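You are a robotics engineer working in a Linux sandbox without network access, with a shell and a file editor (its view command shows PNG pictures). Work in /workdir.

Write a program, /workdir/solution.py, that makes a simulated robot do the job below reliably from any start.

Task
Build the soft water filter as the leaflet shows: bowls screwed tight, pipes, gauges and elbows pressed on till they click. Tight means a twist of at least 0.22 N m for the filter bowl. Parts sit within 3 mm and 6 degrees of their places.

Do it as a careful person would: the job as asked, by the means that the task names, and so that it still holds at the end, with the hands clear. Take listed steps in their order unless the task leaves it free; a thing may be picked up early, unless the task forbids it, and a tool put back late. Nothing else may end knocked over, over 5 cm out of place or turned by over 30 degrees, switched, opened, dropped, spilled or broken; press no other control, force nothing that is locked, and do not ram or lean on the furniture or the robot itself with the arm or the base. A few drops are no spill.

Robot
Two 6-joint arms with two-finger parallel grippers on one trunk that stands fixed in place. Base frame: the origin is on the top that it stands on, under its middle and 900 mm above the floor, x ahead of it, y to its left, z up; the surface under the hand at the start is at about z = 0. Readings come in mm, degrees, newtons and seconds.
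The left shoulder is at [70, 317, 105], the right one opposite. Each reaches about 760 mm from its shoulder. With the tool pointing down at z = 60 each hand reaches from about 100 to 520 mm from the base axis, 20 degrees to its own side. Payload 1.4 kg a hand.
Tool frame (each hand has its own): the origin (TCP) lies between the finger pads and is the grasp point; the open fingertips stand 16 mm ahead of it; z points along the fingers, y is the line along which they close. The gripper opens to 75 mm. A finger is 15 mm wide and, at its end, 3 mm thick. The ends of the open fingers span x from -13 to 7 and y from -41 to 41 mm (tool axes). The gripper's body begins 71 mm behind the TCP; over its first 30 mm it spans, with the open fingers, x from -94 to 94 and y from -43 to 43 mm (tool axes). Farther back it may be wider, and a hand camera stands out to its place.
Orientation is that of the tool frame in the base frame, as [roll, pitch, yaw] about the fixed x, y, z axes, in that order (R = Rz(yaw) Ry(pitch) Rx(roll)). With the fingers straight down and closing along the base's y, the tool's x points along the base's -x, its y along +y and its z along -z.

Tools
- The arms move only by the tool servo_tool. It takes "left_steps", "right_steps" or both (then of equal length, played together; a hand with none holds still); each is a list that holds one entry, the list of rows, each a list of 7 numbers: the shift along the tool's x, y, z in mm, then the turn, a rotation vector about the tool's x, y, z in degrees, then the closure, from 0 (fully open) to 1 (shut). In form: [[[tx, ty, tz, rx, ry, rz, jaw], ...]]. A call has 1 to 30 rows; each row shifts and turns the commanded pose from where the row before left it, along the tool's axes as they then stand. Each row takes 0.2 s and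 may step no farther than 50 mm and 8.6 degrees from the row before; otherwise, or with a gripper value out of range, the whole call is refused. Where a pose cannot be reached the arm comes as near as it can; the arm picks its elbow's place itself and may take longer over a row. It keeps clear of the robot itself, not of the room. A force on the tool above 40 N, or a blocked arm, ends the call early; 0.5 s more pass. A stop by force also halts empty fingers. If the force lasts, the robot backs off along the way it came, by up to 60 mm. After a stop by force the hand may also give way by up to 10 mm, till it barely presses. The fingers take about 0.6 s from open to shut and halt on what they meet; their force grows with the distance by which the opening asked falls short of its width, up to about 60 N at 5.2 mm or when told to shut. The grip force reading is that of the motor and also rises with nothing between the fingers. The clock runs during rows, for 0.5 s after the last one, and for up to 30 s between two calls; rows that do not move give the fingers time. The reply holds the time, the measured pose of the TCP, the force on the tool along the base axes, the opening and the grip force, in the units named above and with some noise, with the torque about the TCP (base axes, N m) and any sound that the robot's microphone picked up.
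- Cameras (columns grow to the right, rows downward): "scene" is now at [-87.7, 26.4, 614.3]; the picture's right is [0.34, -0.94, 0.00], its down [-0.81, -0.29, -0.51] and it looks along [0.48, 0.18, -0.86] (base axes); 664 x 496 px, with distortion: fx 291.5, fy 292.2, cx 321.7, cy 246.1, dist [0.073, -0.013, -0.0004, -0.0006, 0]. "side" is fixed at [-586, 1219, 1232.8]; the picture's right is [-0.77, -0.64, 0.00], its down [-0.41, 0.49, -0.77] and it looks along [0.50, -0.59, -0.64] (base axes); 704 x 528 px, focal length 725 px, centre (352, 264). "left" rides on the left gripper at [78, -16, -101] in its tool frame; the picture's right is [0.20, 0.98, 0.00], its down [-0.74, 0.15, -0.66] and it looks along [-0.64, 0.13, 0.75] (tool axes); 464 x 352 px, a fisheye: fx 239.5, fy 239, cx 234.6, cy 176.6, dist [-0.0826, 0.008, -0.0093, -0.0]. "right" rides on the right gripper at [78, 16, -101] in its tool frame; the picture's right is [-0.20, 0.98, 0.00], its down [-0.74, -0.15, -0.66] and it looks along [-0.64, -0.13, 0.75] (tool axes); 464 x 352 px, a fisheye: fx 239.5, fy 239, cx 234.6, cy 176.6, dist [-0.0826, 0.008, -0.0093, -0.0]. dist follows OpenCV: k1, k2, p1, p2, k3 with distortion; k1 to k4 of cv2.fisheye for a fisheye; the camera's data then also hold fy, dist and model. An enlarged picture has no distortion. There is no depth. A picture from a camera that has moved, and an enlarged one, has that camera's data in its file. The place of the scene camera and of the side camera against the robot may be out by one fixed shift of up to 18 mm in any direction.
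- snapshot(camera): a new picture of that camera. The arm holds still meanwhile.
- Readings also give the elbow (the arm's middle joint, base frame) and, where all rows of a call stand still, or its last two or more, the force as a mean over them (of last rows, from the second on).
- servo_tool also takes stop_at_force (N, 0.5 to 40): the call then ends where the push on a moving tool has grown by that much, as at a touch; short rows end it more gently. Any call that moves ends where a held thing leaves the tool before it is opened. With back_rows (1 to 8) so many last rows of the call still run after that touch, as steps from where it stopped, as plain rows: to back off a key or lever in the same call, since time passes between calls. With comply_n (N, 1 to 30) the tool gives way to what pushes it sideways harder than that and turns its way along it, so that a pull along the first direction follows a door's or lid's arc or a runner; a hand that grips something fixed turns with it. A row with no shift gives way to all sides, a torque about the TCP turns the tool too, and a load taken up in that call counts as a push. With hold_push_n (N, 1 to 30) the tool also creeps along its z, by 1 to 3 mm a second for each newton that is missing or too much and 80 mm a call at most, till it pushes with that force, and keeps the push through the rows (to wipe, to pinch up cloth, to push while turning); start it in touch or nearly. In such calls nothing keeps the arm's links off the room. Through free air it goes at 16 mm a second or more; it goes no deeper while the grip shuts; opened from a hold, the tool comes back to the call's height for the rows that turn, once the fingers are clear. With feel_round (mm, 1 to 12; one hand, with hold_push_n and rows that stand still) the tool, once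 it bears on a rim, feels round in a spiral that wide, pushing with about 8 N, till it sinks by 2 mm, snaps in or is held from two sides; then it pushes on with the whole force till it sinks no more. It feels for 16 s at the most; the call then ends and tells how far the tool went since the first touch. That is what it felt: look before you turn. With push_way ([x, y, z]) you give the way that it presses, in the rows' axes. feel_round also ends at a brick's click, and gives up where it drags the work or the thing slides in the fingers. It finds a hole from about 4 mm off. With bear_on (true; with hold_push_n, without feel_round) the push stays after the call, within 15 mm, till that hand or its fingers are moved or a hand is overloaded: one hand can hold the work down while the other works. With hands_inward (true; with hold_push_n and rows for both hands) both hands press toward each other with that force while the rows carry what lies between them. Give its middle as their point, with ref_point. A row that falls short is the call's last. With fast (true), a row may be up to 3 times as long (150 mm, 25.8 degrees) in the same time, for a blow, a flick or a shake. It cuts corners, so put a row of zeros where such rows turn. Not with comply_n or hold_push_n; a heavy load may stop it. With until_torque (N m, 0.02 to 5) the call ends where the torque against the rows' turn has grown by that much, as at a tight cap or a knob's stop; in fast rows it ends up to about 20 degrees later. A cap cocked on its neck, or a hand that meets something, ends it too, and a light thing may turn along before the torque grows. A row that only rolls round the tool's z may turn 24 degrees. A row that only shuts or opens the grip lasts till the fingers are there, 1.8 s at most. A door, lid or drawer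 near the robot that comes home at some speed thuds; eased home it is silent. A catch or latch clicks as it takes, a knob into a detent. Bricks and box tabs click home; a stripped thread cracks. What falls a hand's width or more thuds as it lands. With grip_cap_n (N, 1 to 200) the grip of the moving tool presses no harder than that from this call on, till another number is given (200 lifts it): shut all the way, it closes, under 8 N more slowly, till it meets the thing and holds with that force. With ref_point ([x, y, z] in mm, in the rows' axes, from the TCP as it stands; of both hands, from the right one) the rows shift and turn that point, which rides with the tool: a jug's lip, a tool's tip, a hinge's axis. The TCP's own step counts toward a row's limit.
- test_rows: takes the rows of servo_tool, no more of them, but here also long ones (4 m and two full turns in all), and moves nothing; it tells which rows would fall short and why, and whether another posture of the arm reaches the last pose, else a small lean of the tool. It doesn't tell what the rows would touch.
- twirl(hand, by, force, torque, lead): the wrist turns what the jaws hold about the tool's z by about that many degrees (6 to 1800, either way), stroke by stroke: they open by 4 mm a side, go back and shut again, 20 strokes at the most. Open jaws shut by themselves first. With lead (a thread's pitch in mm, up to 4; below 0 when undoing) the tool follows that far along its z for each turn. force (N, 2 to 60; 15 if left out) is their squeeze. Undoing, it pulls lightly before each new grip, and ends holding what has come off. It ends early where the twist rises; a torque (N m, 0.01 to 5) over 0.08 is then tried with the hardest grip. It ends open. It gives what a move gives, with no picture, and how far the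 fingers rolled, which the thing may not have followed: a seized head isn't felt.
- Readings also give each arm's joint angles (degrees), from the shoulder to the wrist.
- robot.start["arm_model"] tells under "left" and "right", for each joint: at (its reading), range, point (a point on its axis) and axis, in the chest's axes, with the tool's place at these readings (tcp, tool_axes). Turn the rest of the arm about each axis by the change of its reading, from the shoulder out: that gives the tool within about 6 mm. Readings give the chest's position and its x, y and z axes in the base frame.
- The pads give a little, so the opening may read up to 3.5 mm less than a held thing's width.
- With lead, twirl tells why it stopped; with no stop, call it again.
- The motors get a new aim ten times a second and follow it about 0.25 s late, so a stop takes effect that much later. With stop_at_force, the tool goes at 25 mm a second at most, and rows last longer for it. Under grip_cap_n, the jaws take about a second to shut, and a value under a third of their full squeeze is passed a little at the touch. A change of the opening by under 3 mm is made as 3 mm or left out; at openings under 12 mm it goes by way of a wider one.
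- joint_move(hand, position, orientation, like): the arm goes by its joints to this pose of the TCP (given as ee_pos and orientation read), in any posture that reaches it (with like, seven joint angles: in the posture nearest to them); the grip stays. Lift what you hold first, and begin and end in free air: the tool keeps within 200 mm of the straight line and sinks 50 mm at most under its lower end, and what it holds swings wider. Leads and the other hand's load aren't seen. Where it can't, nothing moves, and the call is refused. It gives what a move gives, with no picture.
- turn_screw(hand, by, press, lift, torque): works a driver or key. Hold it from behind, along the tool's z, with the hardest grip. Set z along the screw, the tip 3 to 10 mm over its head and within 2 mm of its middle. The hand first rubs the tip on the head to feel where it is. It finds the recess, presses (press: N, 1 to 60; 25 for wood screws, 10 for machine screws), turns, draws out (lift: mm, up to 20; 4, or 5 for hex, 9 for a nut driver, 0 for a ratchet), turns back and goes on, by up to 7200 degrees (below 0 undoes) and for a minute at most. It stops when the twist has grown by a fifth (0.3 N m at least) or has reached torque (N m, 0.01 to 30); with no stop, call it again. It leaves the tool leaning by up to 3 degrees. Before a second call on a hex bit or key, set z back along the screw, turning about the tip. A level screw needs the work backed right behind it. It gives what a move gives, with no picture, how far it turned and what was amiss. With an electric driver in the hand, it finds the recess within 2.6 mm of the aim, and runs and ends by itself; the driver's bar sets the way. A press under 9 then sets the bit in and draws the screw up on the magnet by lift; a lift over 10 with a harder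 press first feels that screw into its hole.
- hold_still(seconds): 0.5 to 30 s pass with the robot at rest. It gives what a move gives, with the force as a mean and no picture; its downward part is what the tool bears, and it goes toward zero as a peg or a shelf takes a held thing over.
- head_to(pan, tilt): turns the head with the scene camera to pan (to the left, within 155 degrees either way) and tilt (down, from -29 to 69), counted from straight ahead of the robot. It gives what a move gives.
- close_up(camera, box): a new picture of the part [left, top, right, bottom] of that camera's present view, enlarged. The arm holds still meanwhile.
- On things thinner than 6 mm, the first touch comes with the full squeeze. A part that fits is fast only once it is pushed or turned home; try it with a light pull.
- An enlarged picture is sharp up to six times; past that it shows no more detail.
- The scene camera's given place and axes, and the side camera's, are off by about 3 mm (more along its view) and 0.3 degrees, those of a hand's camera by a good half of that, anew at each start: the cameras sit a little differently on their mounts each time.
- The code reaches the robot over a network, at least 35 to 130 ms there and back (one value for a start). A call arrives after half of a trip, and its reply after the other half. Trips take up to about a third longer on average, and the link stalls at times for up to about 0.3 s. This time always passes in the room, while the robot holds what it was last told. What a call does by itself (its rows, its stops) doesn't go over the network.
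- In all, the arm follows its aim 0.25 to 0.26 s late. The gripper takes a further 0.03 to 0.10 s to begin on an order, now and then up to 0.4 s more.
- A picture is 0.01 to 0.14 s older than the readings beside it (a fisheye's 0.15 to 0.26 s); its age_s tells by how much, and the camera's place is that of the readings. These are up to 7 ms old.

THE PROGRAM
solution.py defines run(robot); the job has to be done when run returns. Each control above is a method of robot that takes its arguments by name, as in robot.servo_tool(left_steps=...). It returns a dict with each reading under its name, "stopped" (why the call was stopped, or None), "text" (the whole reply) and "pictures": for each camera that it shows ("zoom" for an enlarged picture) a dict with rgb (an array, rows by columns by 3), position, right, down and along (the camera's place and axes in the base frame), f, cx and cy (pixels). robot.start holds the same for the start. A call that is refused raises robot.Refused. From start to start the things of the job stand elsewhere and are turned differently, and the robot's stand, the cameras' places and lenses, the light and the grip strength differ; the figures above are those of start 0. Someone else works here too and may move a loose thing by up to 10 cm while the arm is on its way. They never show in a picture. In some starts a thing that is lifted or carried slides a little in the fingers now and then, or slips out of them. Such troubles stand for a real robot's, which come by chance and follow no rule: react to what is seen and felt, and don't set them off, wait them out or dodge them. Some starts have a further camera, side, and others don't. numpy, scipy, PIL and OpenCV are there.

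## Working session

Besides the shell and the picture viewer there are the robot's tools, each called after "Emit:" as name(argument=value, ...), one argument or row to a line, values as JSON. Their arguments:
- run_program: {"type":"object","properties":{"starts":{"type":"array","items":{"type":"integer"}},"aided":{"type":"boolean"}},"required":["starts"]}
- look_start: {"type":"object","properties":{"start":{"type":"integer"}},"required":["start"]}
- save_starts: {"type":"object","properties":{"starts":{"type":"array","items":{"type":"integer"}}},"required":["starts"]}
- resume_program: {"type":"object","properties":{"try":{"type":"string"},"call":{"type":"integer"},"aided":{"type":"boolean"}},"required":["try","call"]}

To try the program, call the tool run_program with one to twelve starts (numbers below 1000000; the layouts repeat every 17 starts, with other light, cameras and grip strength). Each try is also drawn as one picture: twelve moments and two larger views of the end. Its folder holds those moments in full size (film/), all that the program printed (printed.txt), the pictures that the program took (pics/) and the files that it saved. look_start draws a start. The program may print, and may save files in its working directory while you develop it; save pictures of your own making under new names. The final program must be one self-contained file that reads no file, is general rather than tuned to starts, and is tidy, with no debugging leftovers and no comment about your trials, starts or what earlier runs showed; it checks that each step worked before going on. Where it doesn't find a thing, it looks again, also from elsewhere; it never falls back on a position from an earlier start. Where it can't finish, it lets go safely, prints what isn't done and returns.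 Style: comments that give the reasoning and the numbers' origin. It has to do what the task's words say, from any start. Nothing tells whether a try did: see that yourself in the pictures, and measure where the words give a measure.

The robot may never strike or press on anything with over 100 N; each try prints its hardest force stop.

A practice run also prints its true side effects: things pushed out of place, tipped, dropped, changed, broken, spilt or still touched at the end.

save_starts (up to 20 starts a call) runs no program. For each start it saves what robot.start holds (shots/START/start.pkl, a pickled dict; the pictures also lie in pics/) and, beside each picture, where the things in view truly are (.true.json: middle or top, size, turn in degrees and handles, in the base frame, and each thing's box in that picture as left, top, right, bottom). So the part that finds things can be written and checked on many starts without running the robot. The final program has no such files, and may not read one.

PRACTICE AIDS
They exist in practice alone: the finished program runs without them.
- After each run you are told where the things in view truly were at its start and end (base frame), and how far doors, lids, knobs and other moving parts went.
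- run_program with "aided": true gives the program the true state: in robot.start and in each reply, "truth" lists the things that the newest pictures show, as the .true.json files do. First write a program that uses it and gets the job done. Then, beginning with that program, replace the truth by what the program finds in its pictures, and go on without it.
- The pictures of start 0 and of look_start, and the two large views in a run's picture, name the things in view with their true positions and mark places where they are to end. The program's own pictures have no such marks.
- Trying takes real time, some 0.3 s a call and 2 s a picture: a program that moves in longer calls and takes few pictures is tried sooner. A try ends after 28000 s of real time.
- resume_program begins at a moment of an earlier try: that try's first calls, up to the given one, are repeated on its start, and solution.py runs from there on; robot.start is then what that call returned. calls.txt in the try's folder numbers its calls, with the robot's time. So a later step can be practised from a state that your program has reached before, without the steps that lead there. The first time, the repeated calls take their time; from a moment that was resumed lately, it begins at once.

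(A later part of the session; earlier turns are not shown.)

```bash
cd /workdir; ls -la . dev dev/src runs; cat dev/src/a_head.py dev/src/b_shapes.py
```

```text
.:
total 5276
drwxr-xr-x  7 agent agent    4096 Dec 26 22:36 .
drwxr-xr-x 22 root  root     4096 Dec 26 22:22 ..
drwxr-xr-x  4 agent agent    4096 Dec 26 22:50 dev
-rw-r--r--  1 agent agent 2916841 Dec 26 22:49 m.png
-rw-r--r--  1 agent agent 2400712 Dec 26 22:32 m1.png
drwxr-xr-x  2 agent agent    4096 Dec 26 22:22 pics
drwxr-xr-x 12 agent agent    4096 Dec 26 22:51 runs
drwxr-xr-x 19 agent agent    4096 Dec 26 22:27 shots
-rw-r--r--  1 agent agent   42952 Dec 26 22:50 solution.py
drwxr-xr-x  3 agent agent    4096 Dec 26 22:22 start0

dev:
total 20776
drwxr-xr-x 4 agent agent     4096 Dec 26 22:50 .
drwxr-xr-x 7 agent agent     4096 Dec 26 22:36 ..
drwxr-xr-x 2 agent agent     4096 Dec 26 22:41 __pycache__
-rw-r--r-- 1 agent agent    24983 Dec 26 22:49 _all.py
-rw-r--r-- 1 agent agent 10279767 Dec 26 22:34 ba.pkl
-rw-r--r-- 1 agent agent     4835 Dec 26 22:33 ba.py
-rw-r--r-- 1 agent agent 10280305 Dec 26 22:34 ba2.pkl
-rw-r--r-- 1 agent agent     1509 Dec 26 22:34 ba2.py
-rw-r--r-- 1 agent agent     1490 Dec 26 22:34 ba3.py
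-rw-r--r-- 1 agent agent     3068 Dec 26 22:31 base.py
-rw-r--r-- 1 agent agent     1267 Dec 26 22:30 e1.py
-rw-r--r-- 1 agent agent     1301 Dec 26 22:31 e2.py
-rw-r--r-- 1 agent agent     1754 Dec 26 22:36 e3.py
-rw-r--r-- 1 agent agent     1168 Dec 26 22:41 e4.py
-rw-r--r-- 1 agent agent     1540 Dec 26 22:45 e5.py
-rw-r--r-- 1 agent agent     2792 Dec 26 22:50 e6.py
-rw-r--r-- 1 agent agent   584592 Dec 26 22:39 err1.pkl
-rw-r--r-- 1 agent agent      896 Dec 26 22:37 err1.py
-rw-r--r-- 1 agent agent     2114 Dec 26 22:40 err2.py
-rw-r--r-- 1 agent agent     1281 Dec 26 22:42 err3.py
-rw-r--r-- 1 agent agent     2262 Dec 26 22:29 kin.py
-rw-r--r-- 1 agent agent     1970 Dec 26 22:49 lib.py
-rw-r--r-- 1 agent agent      764 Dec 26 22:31 mont.py
drwxr-xr-x 2 agent agent     4096 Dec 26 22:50 src
-rw-r--r-- 1 agent agent      745 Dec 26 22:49 t1.py
-rw-r--r-- 1 agent agent      785 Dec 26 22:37 tools.py
-rw-r--r-- 1 agent agent      792 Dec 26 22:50 wrap.py

dev/src:
total 52
drwxr-xr-x 2 agent agent  4096 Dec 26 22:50 .
drwxr-xr-x 4 agent agent  4096 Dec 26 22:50 ..
-rw-r--r-- 1 agent agent  2286 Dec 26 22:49 a_head.py
-rw-r--r-- 1 agent agent 10889 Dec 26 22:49 b_shapes.py
-rw-r--r-- 1 agent agent 11808 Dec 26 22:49 c_vision.py
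-rw-r--r-- 1 agent agent 14385 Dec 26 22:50 d_arm.py

runs:
total 48
drwxr-xr-x 12 agent agent 4096 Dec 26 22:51 .
drwxr-xr-x  7 agent agent 4096 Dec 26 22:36 ..
drwxr-xr-x  4 agent agent 4096 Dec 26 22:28 002_start0
drwxr-xr-x  4 agent agent 4096 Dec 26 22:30 003_start3
drwxr-xr-x  4 agent agent 4096 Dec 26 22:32 004_start3
drwxr-xr-x  4 agent agent 4096 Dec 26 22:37 005_start11
drwxr-xr-x  4 agent agent 4096 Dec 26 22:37 005_start14
drwxr-xr-x  4 agent agent 4096 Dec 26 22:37 005_start3
drwxr-xr-x  4 agent agent 4096 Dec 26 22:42 006_start3
drwxr-xr-x  4 agent agent 4096 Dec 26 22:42 006_start6
drwxr-xr-x  4 agent agent 4096 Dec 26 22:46 007_start6
drwxr-xr-x  4 agent agent 4096 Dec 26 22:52 008_start3
"""Builds the soft water filter in the order of its leaflet.

Lengths are in mm, angles in degrees, forces in N and torques in N m.
"""
import itertools

import cv2
import numpy as np
from scipy.spatial import ConvexHull

# ---------------------------------------------------------------------------
# Poses (4 x 4 matrices)
# ---------------------------------------------------------------------------

X_AXIS, Y_AXIS, UP = np.eye(3)
RAD = np.pi / 180


def turn(vector):
    """The rotation matrix of a rotation vector."""
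    return cv2.Rodrigues(np.asarray(vector, float) * RAD)[0]


def angle_vector(rotation):
    """The rotation vector of a rotation matrix."""
    return cv2.Rodrigues(np.ascontiguousarray(rotation))[0].ravel() / RAD


def pose(place=(0, 0, 0), rotation=None):
    result = np.eye(4)
    result[:3, 3] = place
    if rotation is not None:
        result[:3, :3] = rotation
    return result


def inverse(frame):
    return pose(-frame[:3, :3].T @ frame[:3, 3], frame[:3, :3].T)


def apply(frame, points):
    return np.asarray(points, float) @ frame[:3, :3].T + frame[:3, 3]


def nudged(frame, step):
    """The frame shifted by step[:3] and turned about its origin by step[3:], in outer axes."""
    return pose(frame[:3, 3] + step[:3], turn(step[3:]) @ frame[:3, :3])


def difference(frame, start):
    """The step that nudges start into frame."""
    return np.r_[frame[:3, 3] - start[:3, 3], angle_vector(frame[:3, :3] @ start[:3, :3].T)]


def raised(frame, height):
    return pose(frame[:3, 3] + height * UP, frame[:3, :3])


def unit(vectors):
    return vectors / (np.linalg.norm(vectors, axis=-1, keepdims=True) + 1e-12)


def heading(vector):
    return np.arctan2(vector[1], vector[0]) / RAD


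def tilt(frame):
    """The angle between the frame's z and the vertical."""
    return np.arccos(np.clip(frame[2, 2], -1, 1)) / RAD


def lever(arm):
    """Carries a step of a rigid body from one point to another that lies `arm` away."""
    result = np.eye(6)
    result[:3, 3:] = np.cross(np.eye(3), arm).T * RAD
    return result


def spread(shift, height, lean, spin):
    """The covariance of a pose: sideways, upward, tilt and turn about the vertical."""
    return np.diag(np.square([shift, shift, height, lean, lean, spin], dtype=float))


# ---------------------------------------------------------------------------
# Shapes. Sizes were measured on enlarged pictures of the kit and the gripper.
# ---------------------------------------------------------------------------

class Solid:
    """A convex body, for telling what is hidden and what is in the way."""

    def __init__(self, points):
        self.points = np.asarray(points, float)
        planes = np.unique(ConvexHull(self.points).equations.round(4), axis=0)
        self.normals, self.offsets = planes[:, :3].T, planes[:, 3]

    def distance(self, points):
        """Never more than the true distance; negative inside."""
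        return (points @ self.normals + self.offsets).max(-1)

    def hides(self, eye, points, margin):
        """Which lines of sight pass through the body, grown by the margin."""
        near = eye @ self.normals + self.offsets - margin
        fall = near - (points @ self.normals + self.offsets - margin)
        fall[np.abs(fall) < 1e-9] = 1e-9
        crossing = near / fall
        enters = np.where(fall > 0, crossing, 0).max(-1)
        return enters < np.where(fall < 0, crossing, 1).min(-1).clip(max=1)


def circle(count):
    angles = np.linspace(0, 2 * np.pi, count, endpoint=False)
    return np.c_[np.cos(angles), np.sin(angles), 0 * angles]


def box(x, y, z):
    return Solid(list(itertools.product(x, y, z)))


def drum(profile, frame=np.eye(4)):
    """The convex body that (radius, height) pairs sweep about the frame's z."""
    return Solid(apply(frame, np.vstack([r * circle(20) + z * UP for r, z in profile])))


def edges(points, along, outward, colour):
    """Edge samples, one a row: place, direction, the side away from `colour`, its number."""
    rows = np.empty((len(points), 10))
    rows[:, :3], rows[:, 3:6], rows[:, 6:9] = points, along, outward
    rows[:, 9] = list(COLOURS).index(colour)
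    return rows


class Lathe:
    """A turned surface. The profile runs up its outside as (radius, height, colour from here on).

    A change of colour shows as an edge even where it is not on the outline.
    """

    def __init__(self, profile, frame=np.eye(4), count=48, closed=False):
        self.frame, self.count, self.closed = frame, count, closed
        self.corners = np.array([corner[:2] for corner in profile], float)
        self.colours = [corner[2] for corner in profile]
        runs = np.roll(self.corners, -1, 0) - self.corners
        self.lengths, self.runs = np.linalg.norm(runs, axis=1), unit(runs)
        self.faces = len(profile) - (not closed)

    def outline(self, eye):
        """The edges seen from the eye, before asking what hides them."""
        eye = apply(inverse(self.frame), eye)
        radial, rows = circle(self.count), []
        around = np.cross(UP, radial)
        for i in range(self.faces):
            (r, z), (dr, dz), colour = self.corners[i], self.runs[i], self.colours[i]
            if dz > 0.3 and self.lengths[i] > 2:
                # Where the line of sight grazes this cone.
                cosine = (r + dr * (eye[2] - z) / dz) / (np.hypot(*eye[:2]) + 1e-9)
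                count = int(np.clip(self.lengths[i] * self.count / 60, 2, 20))
                runs = (np.arange(count)[:, None] + 0.5) * self.lengths[i] / count
                for side in (-1, 1) if abs(cosine) < 1 else ():
                    angle = heading(eye) * RAD + side * np.arccos(cosine)
                    out = np.array([np.cos(angle), np.sin(angle), 0])
                    along = dr * out + dz * UP
                    rows.append(edges(r * out + z * UP + runs * along, along, out, colour))
            if r == 0 or not (i or self.closed):
                continue
            # The rim between this face and the one before it.
            (br, bz), before = self.runs[i - 1], self.colours[i - 1]
            points = r * radial + z * UP
            lower, upper = bz * radial - br * UP, dz * radial - dr * UP
            sees_lower = ((eye - points) * lower).sum(1) > 0
            sees_upper = ((eye - points) * upper).sum(1) > 0
            convex = br * dz - bz * dr > 1e-6
            onward = (br + dr) * radial + (bz + dz) * UP
            for chosen, outward, inside in (
                    (sees_lower & ~sees_upper & convex, lower + upper, before),
                    (sees_upper & ~sees_lower & convex, lower + upper, colour),
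                    (sees_lower & sees_upper & (before != colour), -onward, colour)):
                rows.append(edges(points[chosen], around[chosen], outward[chosen], inside))
        rows = np.vstack(rows)
        rows[:, :9] = (rows[:, :9].reshape(-1, 3) @ self.frame[:3, :3].T).reshape(-1, 9)
        rows[:, :3] += self.frame[:3, 3]
        return rows


class Shape:
    """A part: its origin is the middle of its mouth, with z up when it is fitted."""

    def __init__(self, colour, lathes, solids, height, radius, period=0, opaque=True):
        self.colour, self.lathes, self.solids = colour, lathes, solids
        self.height, self.radius, self.opaque = height, radius, opaque
        self.period = period  # the turn about z after which it looks the same; 0 if round

    def outline(self, eye):
        rows = np.vstack([lathe.outline(eye) for lathe in self.lathes])
        for solid in self.solids if self.opaque else ():
            rows = rows[~solid.hides(eye, rows[:, :3], -0.25)]
        return rows


def tube(radius, low, high, chamfer, colour):
    """The profile of a chamfered cylinder."""
    return [(0, low, colour), (radius - chamfer, low, colour), (radius, low + chamfer, colour),
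            (radius, high - chamfer, colour), (radius - chamfer, high, colour), (0, high, colour)]


def body(profile, frame=np.eye(4)):
    return drum([corner[:2] for corner in profile if corner[0]], frame)


def make_ring():
    section = [(26.5 + 2.6 * np.sin(a), 2.5 - 2.6 * np.cos(a), "red")
               for a in (np.arange(8) + 0.5) * np.pi / 4]
    return Shape("red", [Lathe(section, count=64, closed=True)], [drum([(29, 0), (29, 5)])],
                 5, 29, opaque=False)


def make_cartridge(colour):
    profile = tube(18, 0, 75, 0.8, colour)
    return Shape(colour, [Lathe(profile)], [body(profile)], 75, 18)


def make_bowl():
    collar, glass = tube(28, 0, 12, 0.8, "navy"), tube(27, 11, 81, 0.1, "glass")
    cap = tube(28.3, 80, 92, 0.3, "navy")
    cap[3:5] = [(28.3, 89, "navy"), (25.3, 92, "navy")]
    collar[4:] = [(27, 12, "navy"), (26, 12, "navy")]
    return Shape("navy", [Lathe(collar), Lathe(glass[2:4]), Lathe(cap)],
                 [body(collar), body(glass), body(cap)], 92, 28.5)


def make_gauge():
    socket, case = tube(9, 0, 15, 0.6, "brass"), tube(17, 20, 36, 1.5, "steel")
    case[4] = (15.4, 36, "white")
    return Shape("white", [Lathe(socket[:4]), Lathe(case)],
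                 [drum([(9, 0), (9, 20)]), body(case)], 36, 17)


def make_link():
    post, bar = tube(9, 0, 32, 0.9, "grey"), tube(6.5, -8, 8, 0.1, "grey")
    pieces = [(post, pose((0, -16, 0))), (post, pose((0, 16, 0))),
              (bar[2:4], pose((0, 0, 24), turn((-90, 0, 0))))]
    return Shape("grey", [Lathe(*piece) for piece in pieces],
                 [body(*piece) for piece in pieces], 32, 25, period=180)


def make_elbow(colour):
    """The spout points along y."""
    pieces = [(tube(9, 0, 34, 0.9, colour), np.eye(4)),
              (tube(6.5, 7, 24, 0.5, colour)[2:], pose((0, 0, 26), turn((-90, 0, 0))))]
    return Shape(colour, [Lathe(*piece) for piece in pieces],
                 [body(*piece) for piece in pieces], 34, 24, period=360)


class BlockShape:
    """The origin is the middle of the top; x points to the necks and y to the inlet."""

    colour = "white"
    THICKNESS, FILLET = 28, 5.2
    NECKS = [np.array([32., y, 0]) for y in (90, 0, -90)]  # sediment, carbon, resin
    NECK_HEIGHT, SPIGOT_HEIGHT = 13, 24
    NIPPLES = [np.array([-46., y, 0]) for y in (140, 98, 60, 28, -28, -60, -98, -140)]
    NIPPLE_HEIGHT = 13.6

    def __init__(self):
        nipple = [(3.9, 0, "brass"), (3.9, self.NIPPLE_HEIGHT - 1.4, "brass"),
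                  (2.5, self.NIPPLE_HEIGHT, "brass"), (0, self.NIPPLE_HEIGHT, "brass")]
        self.lathes = [Lathe([(5, 0, "white")] + nipple, pose(at), 20) for at in self.NIPPLES]
        self.slab = box((-70, 70), (-160, 160), (-self.THICKNESS, 0))
        self.studs = [body(nipple, pose(at)) for at in self.NIPPLES]
        for at in self.NECKS:
            self.studs += [drum([(23.5, 0), (23.5, self.NECK_HEIGHT)], pose(at)),
                           drum([(5, 0), (5, self.SPIGOT_HEIGHT)], pose(at))]
        self.solids = [self.slab] + self.studs
        rows, radial = [], circle(24)
        for neck in self.NECKS:
            label = np.array([-7.8, neck[1], 0])
            for side in (-1, 1):
                rows.append(edges(label + side * 5.45 * X_AXIS + np.outer(range(-24, 25, 4), Y_AXIS),
                                  Y_AXIS, -side * X_AXIS, "white"))
                rows.append(edges(label + side * 25.9 * Y_AXIS + np.outer(range(-4, 5, 2), X_AXIS),
                                  X_AXIS, -side * Y_AXIS, "white"))
            rows.append(edges(neck + 20.35 * radial + self.NECK_HEIGHT * UP,
                              np.cross(UP, radial), -radial, "white"))
        self.marks = np.vstack(rows)

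    def outline(self, eye):
        rows = [self.marks] + [lathe.outline(eye) for lathe in self.lathes]
        for out, along, half, length in ((X_AXIS, Y_AXIS, 70, 150), (Y_AXIS, X_AXIS, 160, 60)):
            for outward in (out, -out):
                # The line of sight grazes the rounded edge, unless it sees the side below.
                axis = outward * (half - self.FILLET) - self.FILLET * UP
                normal = unit(np.cross(along, axis - eye))
                normal *= np.sign(normal @ outward)
                if normal[2] > 0.05:
                    runs = np.outer(range(-length, length + 1, 6), along)
                    rows.append(edges(axis + self.FILLET * normal + runs, along, normal, "white"))
        rows = np.vstack(rows)
        for solid in self.studs:
            rows = rows[~solid.hides(eye, rows[:, :3], -0.25)]
        return rows


# A finger's cross-sections: (z, x of its back, x of its front, its thickness), in tool axes.
FINGER = [(16, -3, 7, 3), (-4, -23, 8, 7), (-24, -42, 9, 14), (-44, -70, 10, 23), (-62, -94, 11, 28)]
FINGER_SOLIDS = [Solid([(x, y, z) for z, back, front, thickness in pair
                        for x in (back, front) for y in (0, thickness)])
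                 for pair in zip(FINGER, FINGER[1:])]
PALM_SOLID = box((-94, 12), (-66, 66), (-88, -60))


def hand_solids(tool, opening):
    """The gripper as (pose, solids) pairs."""
    left = tool @ pose((0, opening / 2, 0))
    right = tool @ pose((0, -opening / 2, 0), np.diag([1., -1, 1]))
    return [(left, FINGER_SOLIDS), (right, FINGER_SOLIDS), (tool, [PALM_SOLID])]
```

```bash
cd /workdir; cat dev/src/c_vision.py
```

```text
# ---------------------------------------------------------------------------
# Vision: fitting a shape's outline to pictures
# ---------------------------------------------------------------------------

# Colours once the block is balanced to grey: the middle and half the range of log(R/G),
# the same of log(B/G), and the least and the most brightness (0 to 255).
COLOURS = {
    "red": (1.15, 0.5, -0.25, 0.3, 35, 255),
    "orange": (0.68, 0.22, -0.95, 0.4, 45, 255),
    "brass": (0.42, 0.25, -0.95, 0.5, 20, 255),
    "green": (-0.9, 0.6, -0.8, 0.5, 25, 255),
    "blue": (-0.9, 0.6, 0.75, 0.35, 35, 255),
    "navy": (-0.45, 0.35, 0.4, 0.28, 12, 110),
    "glass": (-0.2, 0.2, 0.14, 0.16, 35, 190),
    "white": (0.02, 0.07, -0.04, 0.09, 120, 255),
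    "grey": (0, 0.06, 0.03, 0.08, 50, 160),
    "black": (0, 0.15, 0, 0.15, 0, 42),
    "steel": (0.1, 0.2, -0.1, 0.25, 40, 255),
}


def likeness(rgb, colour):
    """How well pixels match a colour, from 0 to 1."""
    red, red_range, blue, blue_range, least, most = COLOURS[colour]
    logs = np.log(np.maximum(rgb, 0) + 8)  # the 8 calms the noise of dark pixels
    level = np.log(np.maximum(rgb, 0).mean(-1) + 8)
    dim = np.maximum(np.log(least + 8) - level, level - np.log(most + 8)).clip(min=0)
    off = (((logs[..., 0] - logs[..., 1] - red) / red_range) ** 2
           + ((logs[..., 2] - logs[..., 1] - blue) / blue_range) ** 2 + (dim / 0.15) ** 2)
    return 1 / (1 + (off / 2) ** 2)


def sample(image, pixels):
    """Reads an image at a two-dimensional array of pixel positions."""
    pixels = pixels.astype(np.float32)
    return cv2.remap(image, pixels[..., 0], pixels[..., 1], cv2.INTER_LINEAR,
                     borderMode=cv2.BORDER_REPLICATE)


def camera_pose(picture):
    """The camera's pose as the robot reports it (its axes come rounded)."""
    left, _, right = np.linalg.svd(np.array([picture[k] for k in ("right", "down", "along")]).T)
    return pose(picture["position"], left @ right)


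class View:
    """A picture together with the best estimate of its camera's pose."""

    def __init__(self, picture, frame, balance=1.0):
        self.picture, self.frame = picture, frame
        self.image = cv2.GaussianBlur((picture["rgb"] * balance).astype(np.float32), (0, 0), 0.8)
        self.size = np.array(self.image.shape[1::-1])

    def project(self, points):
        data = self.picture
        x, y, z = np.moveaxis(apply(inverse(self.frame), points), -1, 0)
        if data.get("model") == "fisheye":
            radius = np.hypot(x, y) + 1e-9
            angle = np.arctan2(radius, z).clip(max=1.35)  # the polynomial folds back further out
            scale = angle * np.polyval([*data["dist"][::-1], 1], angle ** 2) / radius
            x, y = x * scale, y * scale
        else:
            x, y = x / np.maximum(z, 1), y / np.maximum(z, 1)
            if "dist" in data:
                k1, k2, p1, p2, k3 = data["dist"]
                square = np.minimum(x * x + y * y, 3)
                scale = 1 + square * (k1 + square * (k2 + square * k3))
                x, y = (x * scale + 2 * p1 * x * y + p2 * (square + 2 * x * x),
                        y * scale + 2 * p2 * x * y + p1 * (square + 2 * y * y))
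        return np.stack([data["f"] * x + data["cx"], data.get("fy", data["f"]) * y + data["cy"]], -1)

    def shows(self, points, border=4):
        pixels = self.project(points)
        ahead = unit(points - self.frame[:3, 3]) @ self.frame[:3, 2]
        # The fisheye's image circle ends 60 degrees off its axis.
        return ((pixels > border) & (pixels < self.size - border)).all(-1) & (ahead > 0.52)


def hidden(eye, points, bodies, margin=1.5):
    """Which points lie behind any of the (pose, solids) pairs."""
    result = np.zeros(len(points), bool)
    for frame, solids in bodies:
        back = np.linalg.inv(frame)
        local_eye, local = apply(back, eye), apply(back, points)
        for solid in solids:
            result |= solid.hides(local_eye, local, margin)
    return result


class Outline:
    """A shape's visible edge samples in one view, and how they move with its pose."""

    def __init__(self, view, frame, rows):
        rows = rows[view.shows(apply(frame, rows[:, :3]))]
        self.view, self.rows, self.colours = view, rows, rows[:, 9].astype(int)
        points = apply(frame, rows[:, :3])
        self.pixels = view.project(points)
        slope = np.stack([view.project(points + 0.1 * axis) - self.pixels for axis in np.eye(3)], -1) * 10
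        along = np.einsum("nij,nj->ni", slope, rows[:, 3:6] @ frame[:3, :3].T)
        outward = np.einsum("nij,nj->ni", slope, rows[:, 6:9] @ frame[:3, :3].T)
        normals = unit(along[:, ::-1] * (-1, 1))
        self.normals = normals * np.sign((normals * outward).sum(1, keepdims=True))
        self.scale = np.linalg.norm(slope, axis=(1, 2)) / np.sqrt(2)  # pixels per mm
        self.motion = np.concatenate([slope, np.cross((points - frame[:3, 3])[:, None], slope) * RAD], -1)

    def match(self, rgb):
        """The likeness of readings (one row a sample) to each sample's own colour."""
        result = np.zeros(rgb.shape[:-1])
        for number in np.unique(self.colours):
            chosen = self.colours == number
            result[chosen] = likeness(rgb[chosen], list(COLOURS)[number])
        return result

    def rough_step(self, covariance):
        """The step within the covariance that best lays the outline over edges of its colours.

        Each sample scores a grid of shifts once; thousands of poses then cost one look-up each.
        """
        view, half = self.view, 16
        drift = np.sqrt(np.einsum("nij,jk,nik->n", self.motion, covariance, self.motion) / 2)
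        cell = max(1.0, 3 * np.median(drift) / half)
        image = cv2.GaussianBlur(view.image, (0, 0), 0.6 * cell)
        grid = np.stack(np.meshgrid(*[np.arange(-half, half + 1)] * 2, indexing="ij"), -1).reshape(-1, 2)
        keep = slice(None, None, len(self.pixels) // 250 + 1)
        part = self.subset(keep)
        places = part.pixels[:, None] + cell * grid
        across = max(2, 1.5 * cell) * part.normals[:, None]
        inner, outer = sample(image, places - across), sample(image, places + across)
        contrast = np.linalg.norm(inner - outer, axis=-1)
        inside, outside = part.match(inner), part.match(outer)
        scores = contrast / (contrast + 25) * (0.3 + 0.7 * inside) + 0.5 * (inside - outside)
        root, random = np.linalg.cholesky(covariance), np.random.default_rng(0)
        motion = part.motion @ root / cell
        tries, rows = random.normal(0, 1.3, (3000, 6)), np.arange(len(scores))
        for width in (0.5, 0.3, 0.2, 0.1, 0.05):
            cells = np.rint(np.tensordot(tries, motion, (1, 2))).astype(int).clip(-half, half) + half
            merit = scores[rows, cells[..., 0] * (2 * half + 1) + cells[..., 1]].mean(1)
            best = tries[np.argsort(0.004 * (tries ** 2).sum(1) - merit)[:15]]
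            tries = np.vstack([best, np.repeat(best, 60, 0) + random.normal(0, width, (900, 6))])
        return root @ best[0]

    def subset(self, chosen):
        part = object.__new__(Outline)
        part.__dict__ = {name: value if name == "view" else value[chosen]
                         for name, value in self.__dict__.items()}
        return part

    def nearest_edges(self, reach):
        """For each sample the best edge within reach (mm): offset (pixels), weight, colour match."""
        reach = np.maximum(reach * self.scale, 1.6)[:, None]
        half = 2 * int(reach.max() + 4)
        offsets = np.arange(-half, half + 1) / 2
        rgb = sample(self.view.image, self.pixels[:, None] + offsets[:, None] * self.normals[:, None])
        contrast = np.linalg.norm(np.roll(rgb, 2, 1) - np.roll(rgb, -2, 1), axis=-1)
        inside = np.roll(self.match(rgb), 5, 1)
        before, after = np.roll(contrast, 1, 1), np.roll(contrast, -1, 1)
        peak = (contrast >= before) & (contrast > after) & (np.abs(offsets) <= reach)
        # A contrast of 6 levels over two pixels is the least that stands out from the grain.
        merit = peak * (contrast > 6) * contrast / (contrast + 20) * (0.3 + 0.7 * inside)
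        best = (np.arange(len(rgb)), (merit * np.exp(-(offsets / reach) ** 2)).argmax(1))
        bend = np.minimum(before - 2 * contrast + after, -1e-6)[best]
        offset = offsets[best[1]] + 0.5 * np.clip((before - after)[best] / (2 * bend), -0.5, 0.5)
        return offset, np.minimum(1, 2 * merit[best]), inside[:, half]


class Fit:
    """A shape's pose in pictures taken from one place, given a guess and its covariance.

    frame, covariance: the result. information: what the pictures alone tell.
    support: the share of the visible outline that lies on edges; colour: that has its colour;
    seen: the share of the outline that is visible at all.
    """

    def __init__(self, views, shape, guess, covariance, bodies=(), rough=True):
        self.views, self.shape, self.bodies = views, shape, bodies
        self.frame, self.covariance, self.information = guess, covariance, np.zeros((6, 6))
        self.support = self.colour = self.seen = self.quality = self.count = 0
        outlines = self.outlines()
        if not outlines:
            return
        if rough:
            self.frame = nudged(guess, outlines[0].rough_step(covariance))
        prior = np.linalg.inv(covariance)
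        for reach in (3, 2, 1.2, 0.8, 0.6):
            outlines = self.outlines()
            if not outlines:
                return
            offset, weight, colour = np.hstack([line.nearest_edges(reach) for line in outlines])
            motion = np.vstack([np.einsum("ni,nij->nj", line.normals, line.motion) for line in outlines])
            scale = np.concatenate([line.scale for line in outlines])
            # An edge is placed to 0.3 pixels, the model to 0.1 mm. Neighbours err alike,
            # so all the samples together count as no more than 40.
            noise = np.hypot(0.3, 0.1 * scale)
            trust = weight * min(1, 40 / len(weight)) / noise ** 2
            strayed, step = difference(self.frame, guess), np.zeros(6)
            for width in np.array([0.6, 0.4, 0.25, 0.25]) * reach:
                share = trust / (1 + ((offset - motion @ step) / np.maximum(width * scale, noise)) ** 2) ** 2
                self.information = motion.T * share @ motion
                step = np.linalg.solve(self.information + prior, motion.T * share @ offset - prior @ strayed)
            self.frame = nudged(self.frame, step)
        self.covariance = np.linalg.inv(self.information + prior)
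        self.residual = np.where(weight > 0, (offset - motion @ step) / scale, np.nan)
        on_edge = (weight > 0.15) & (np.abs(offset - motion @ step) < np.maximum(0.9, 0.35 * scale))
        self.support, self.colour, self.count = on_edge.mean(), colour.mean(), on_edge.sum()
        self.quality = self.support * (0.3 + 0.7 * self.colour) * min(1, self.seen / 0.5)
        self.lines = outlines

    def outlines(self):
        eye = self.views[0].frame[:3, 3]
        rows = self.shape.outline(apply(inverse(self.frame), eye))
        visible = rows[~hidden(eye, apply(self.frame, rows[:, :3]), self.bodies)]
        outlines = [Outline(view, self.frame, visible) for view in self.views]
        self.seen = max(len(line.rows) for line in outlines) / len(rows)
        return [line for line in outlines if len(line.rows) >= 12]


SHAPES = {
    "ring": make_ring(),
    "sediment cartridge": make_cartridge("white"),
    "carbon cartridge": make_cartridge("black"),
    "resin cartridge": make_cartridge("orange"),
    "bowl": make_bowl(),
    "link pipe": make_link(),
    "gauge": make_gauge(),
    "inlet elbow": make_elbow("blue"),
    "outlet elbow": make_elbow("green"),
}
BLOCK = BlockShape()
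```

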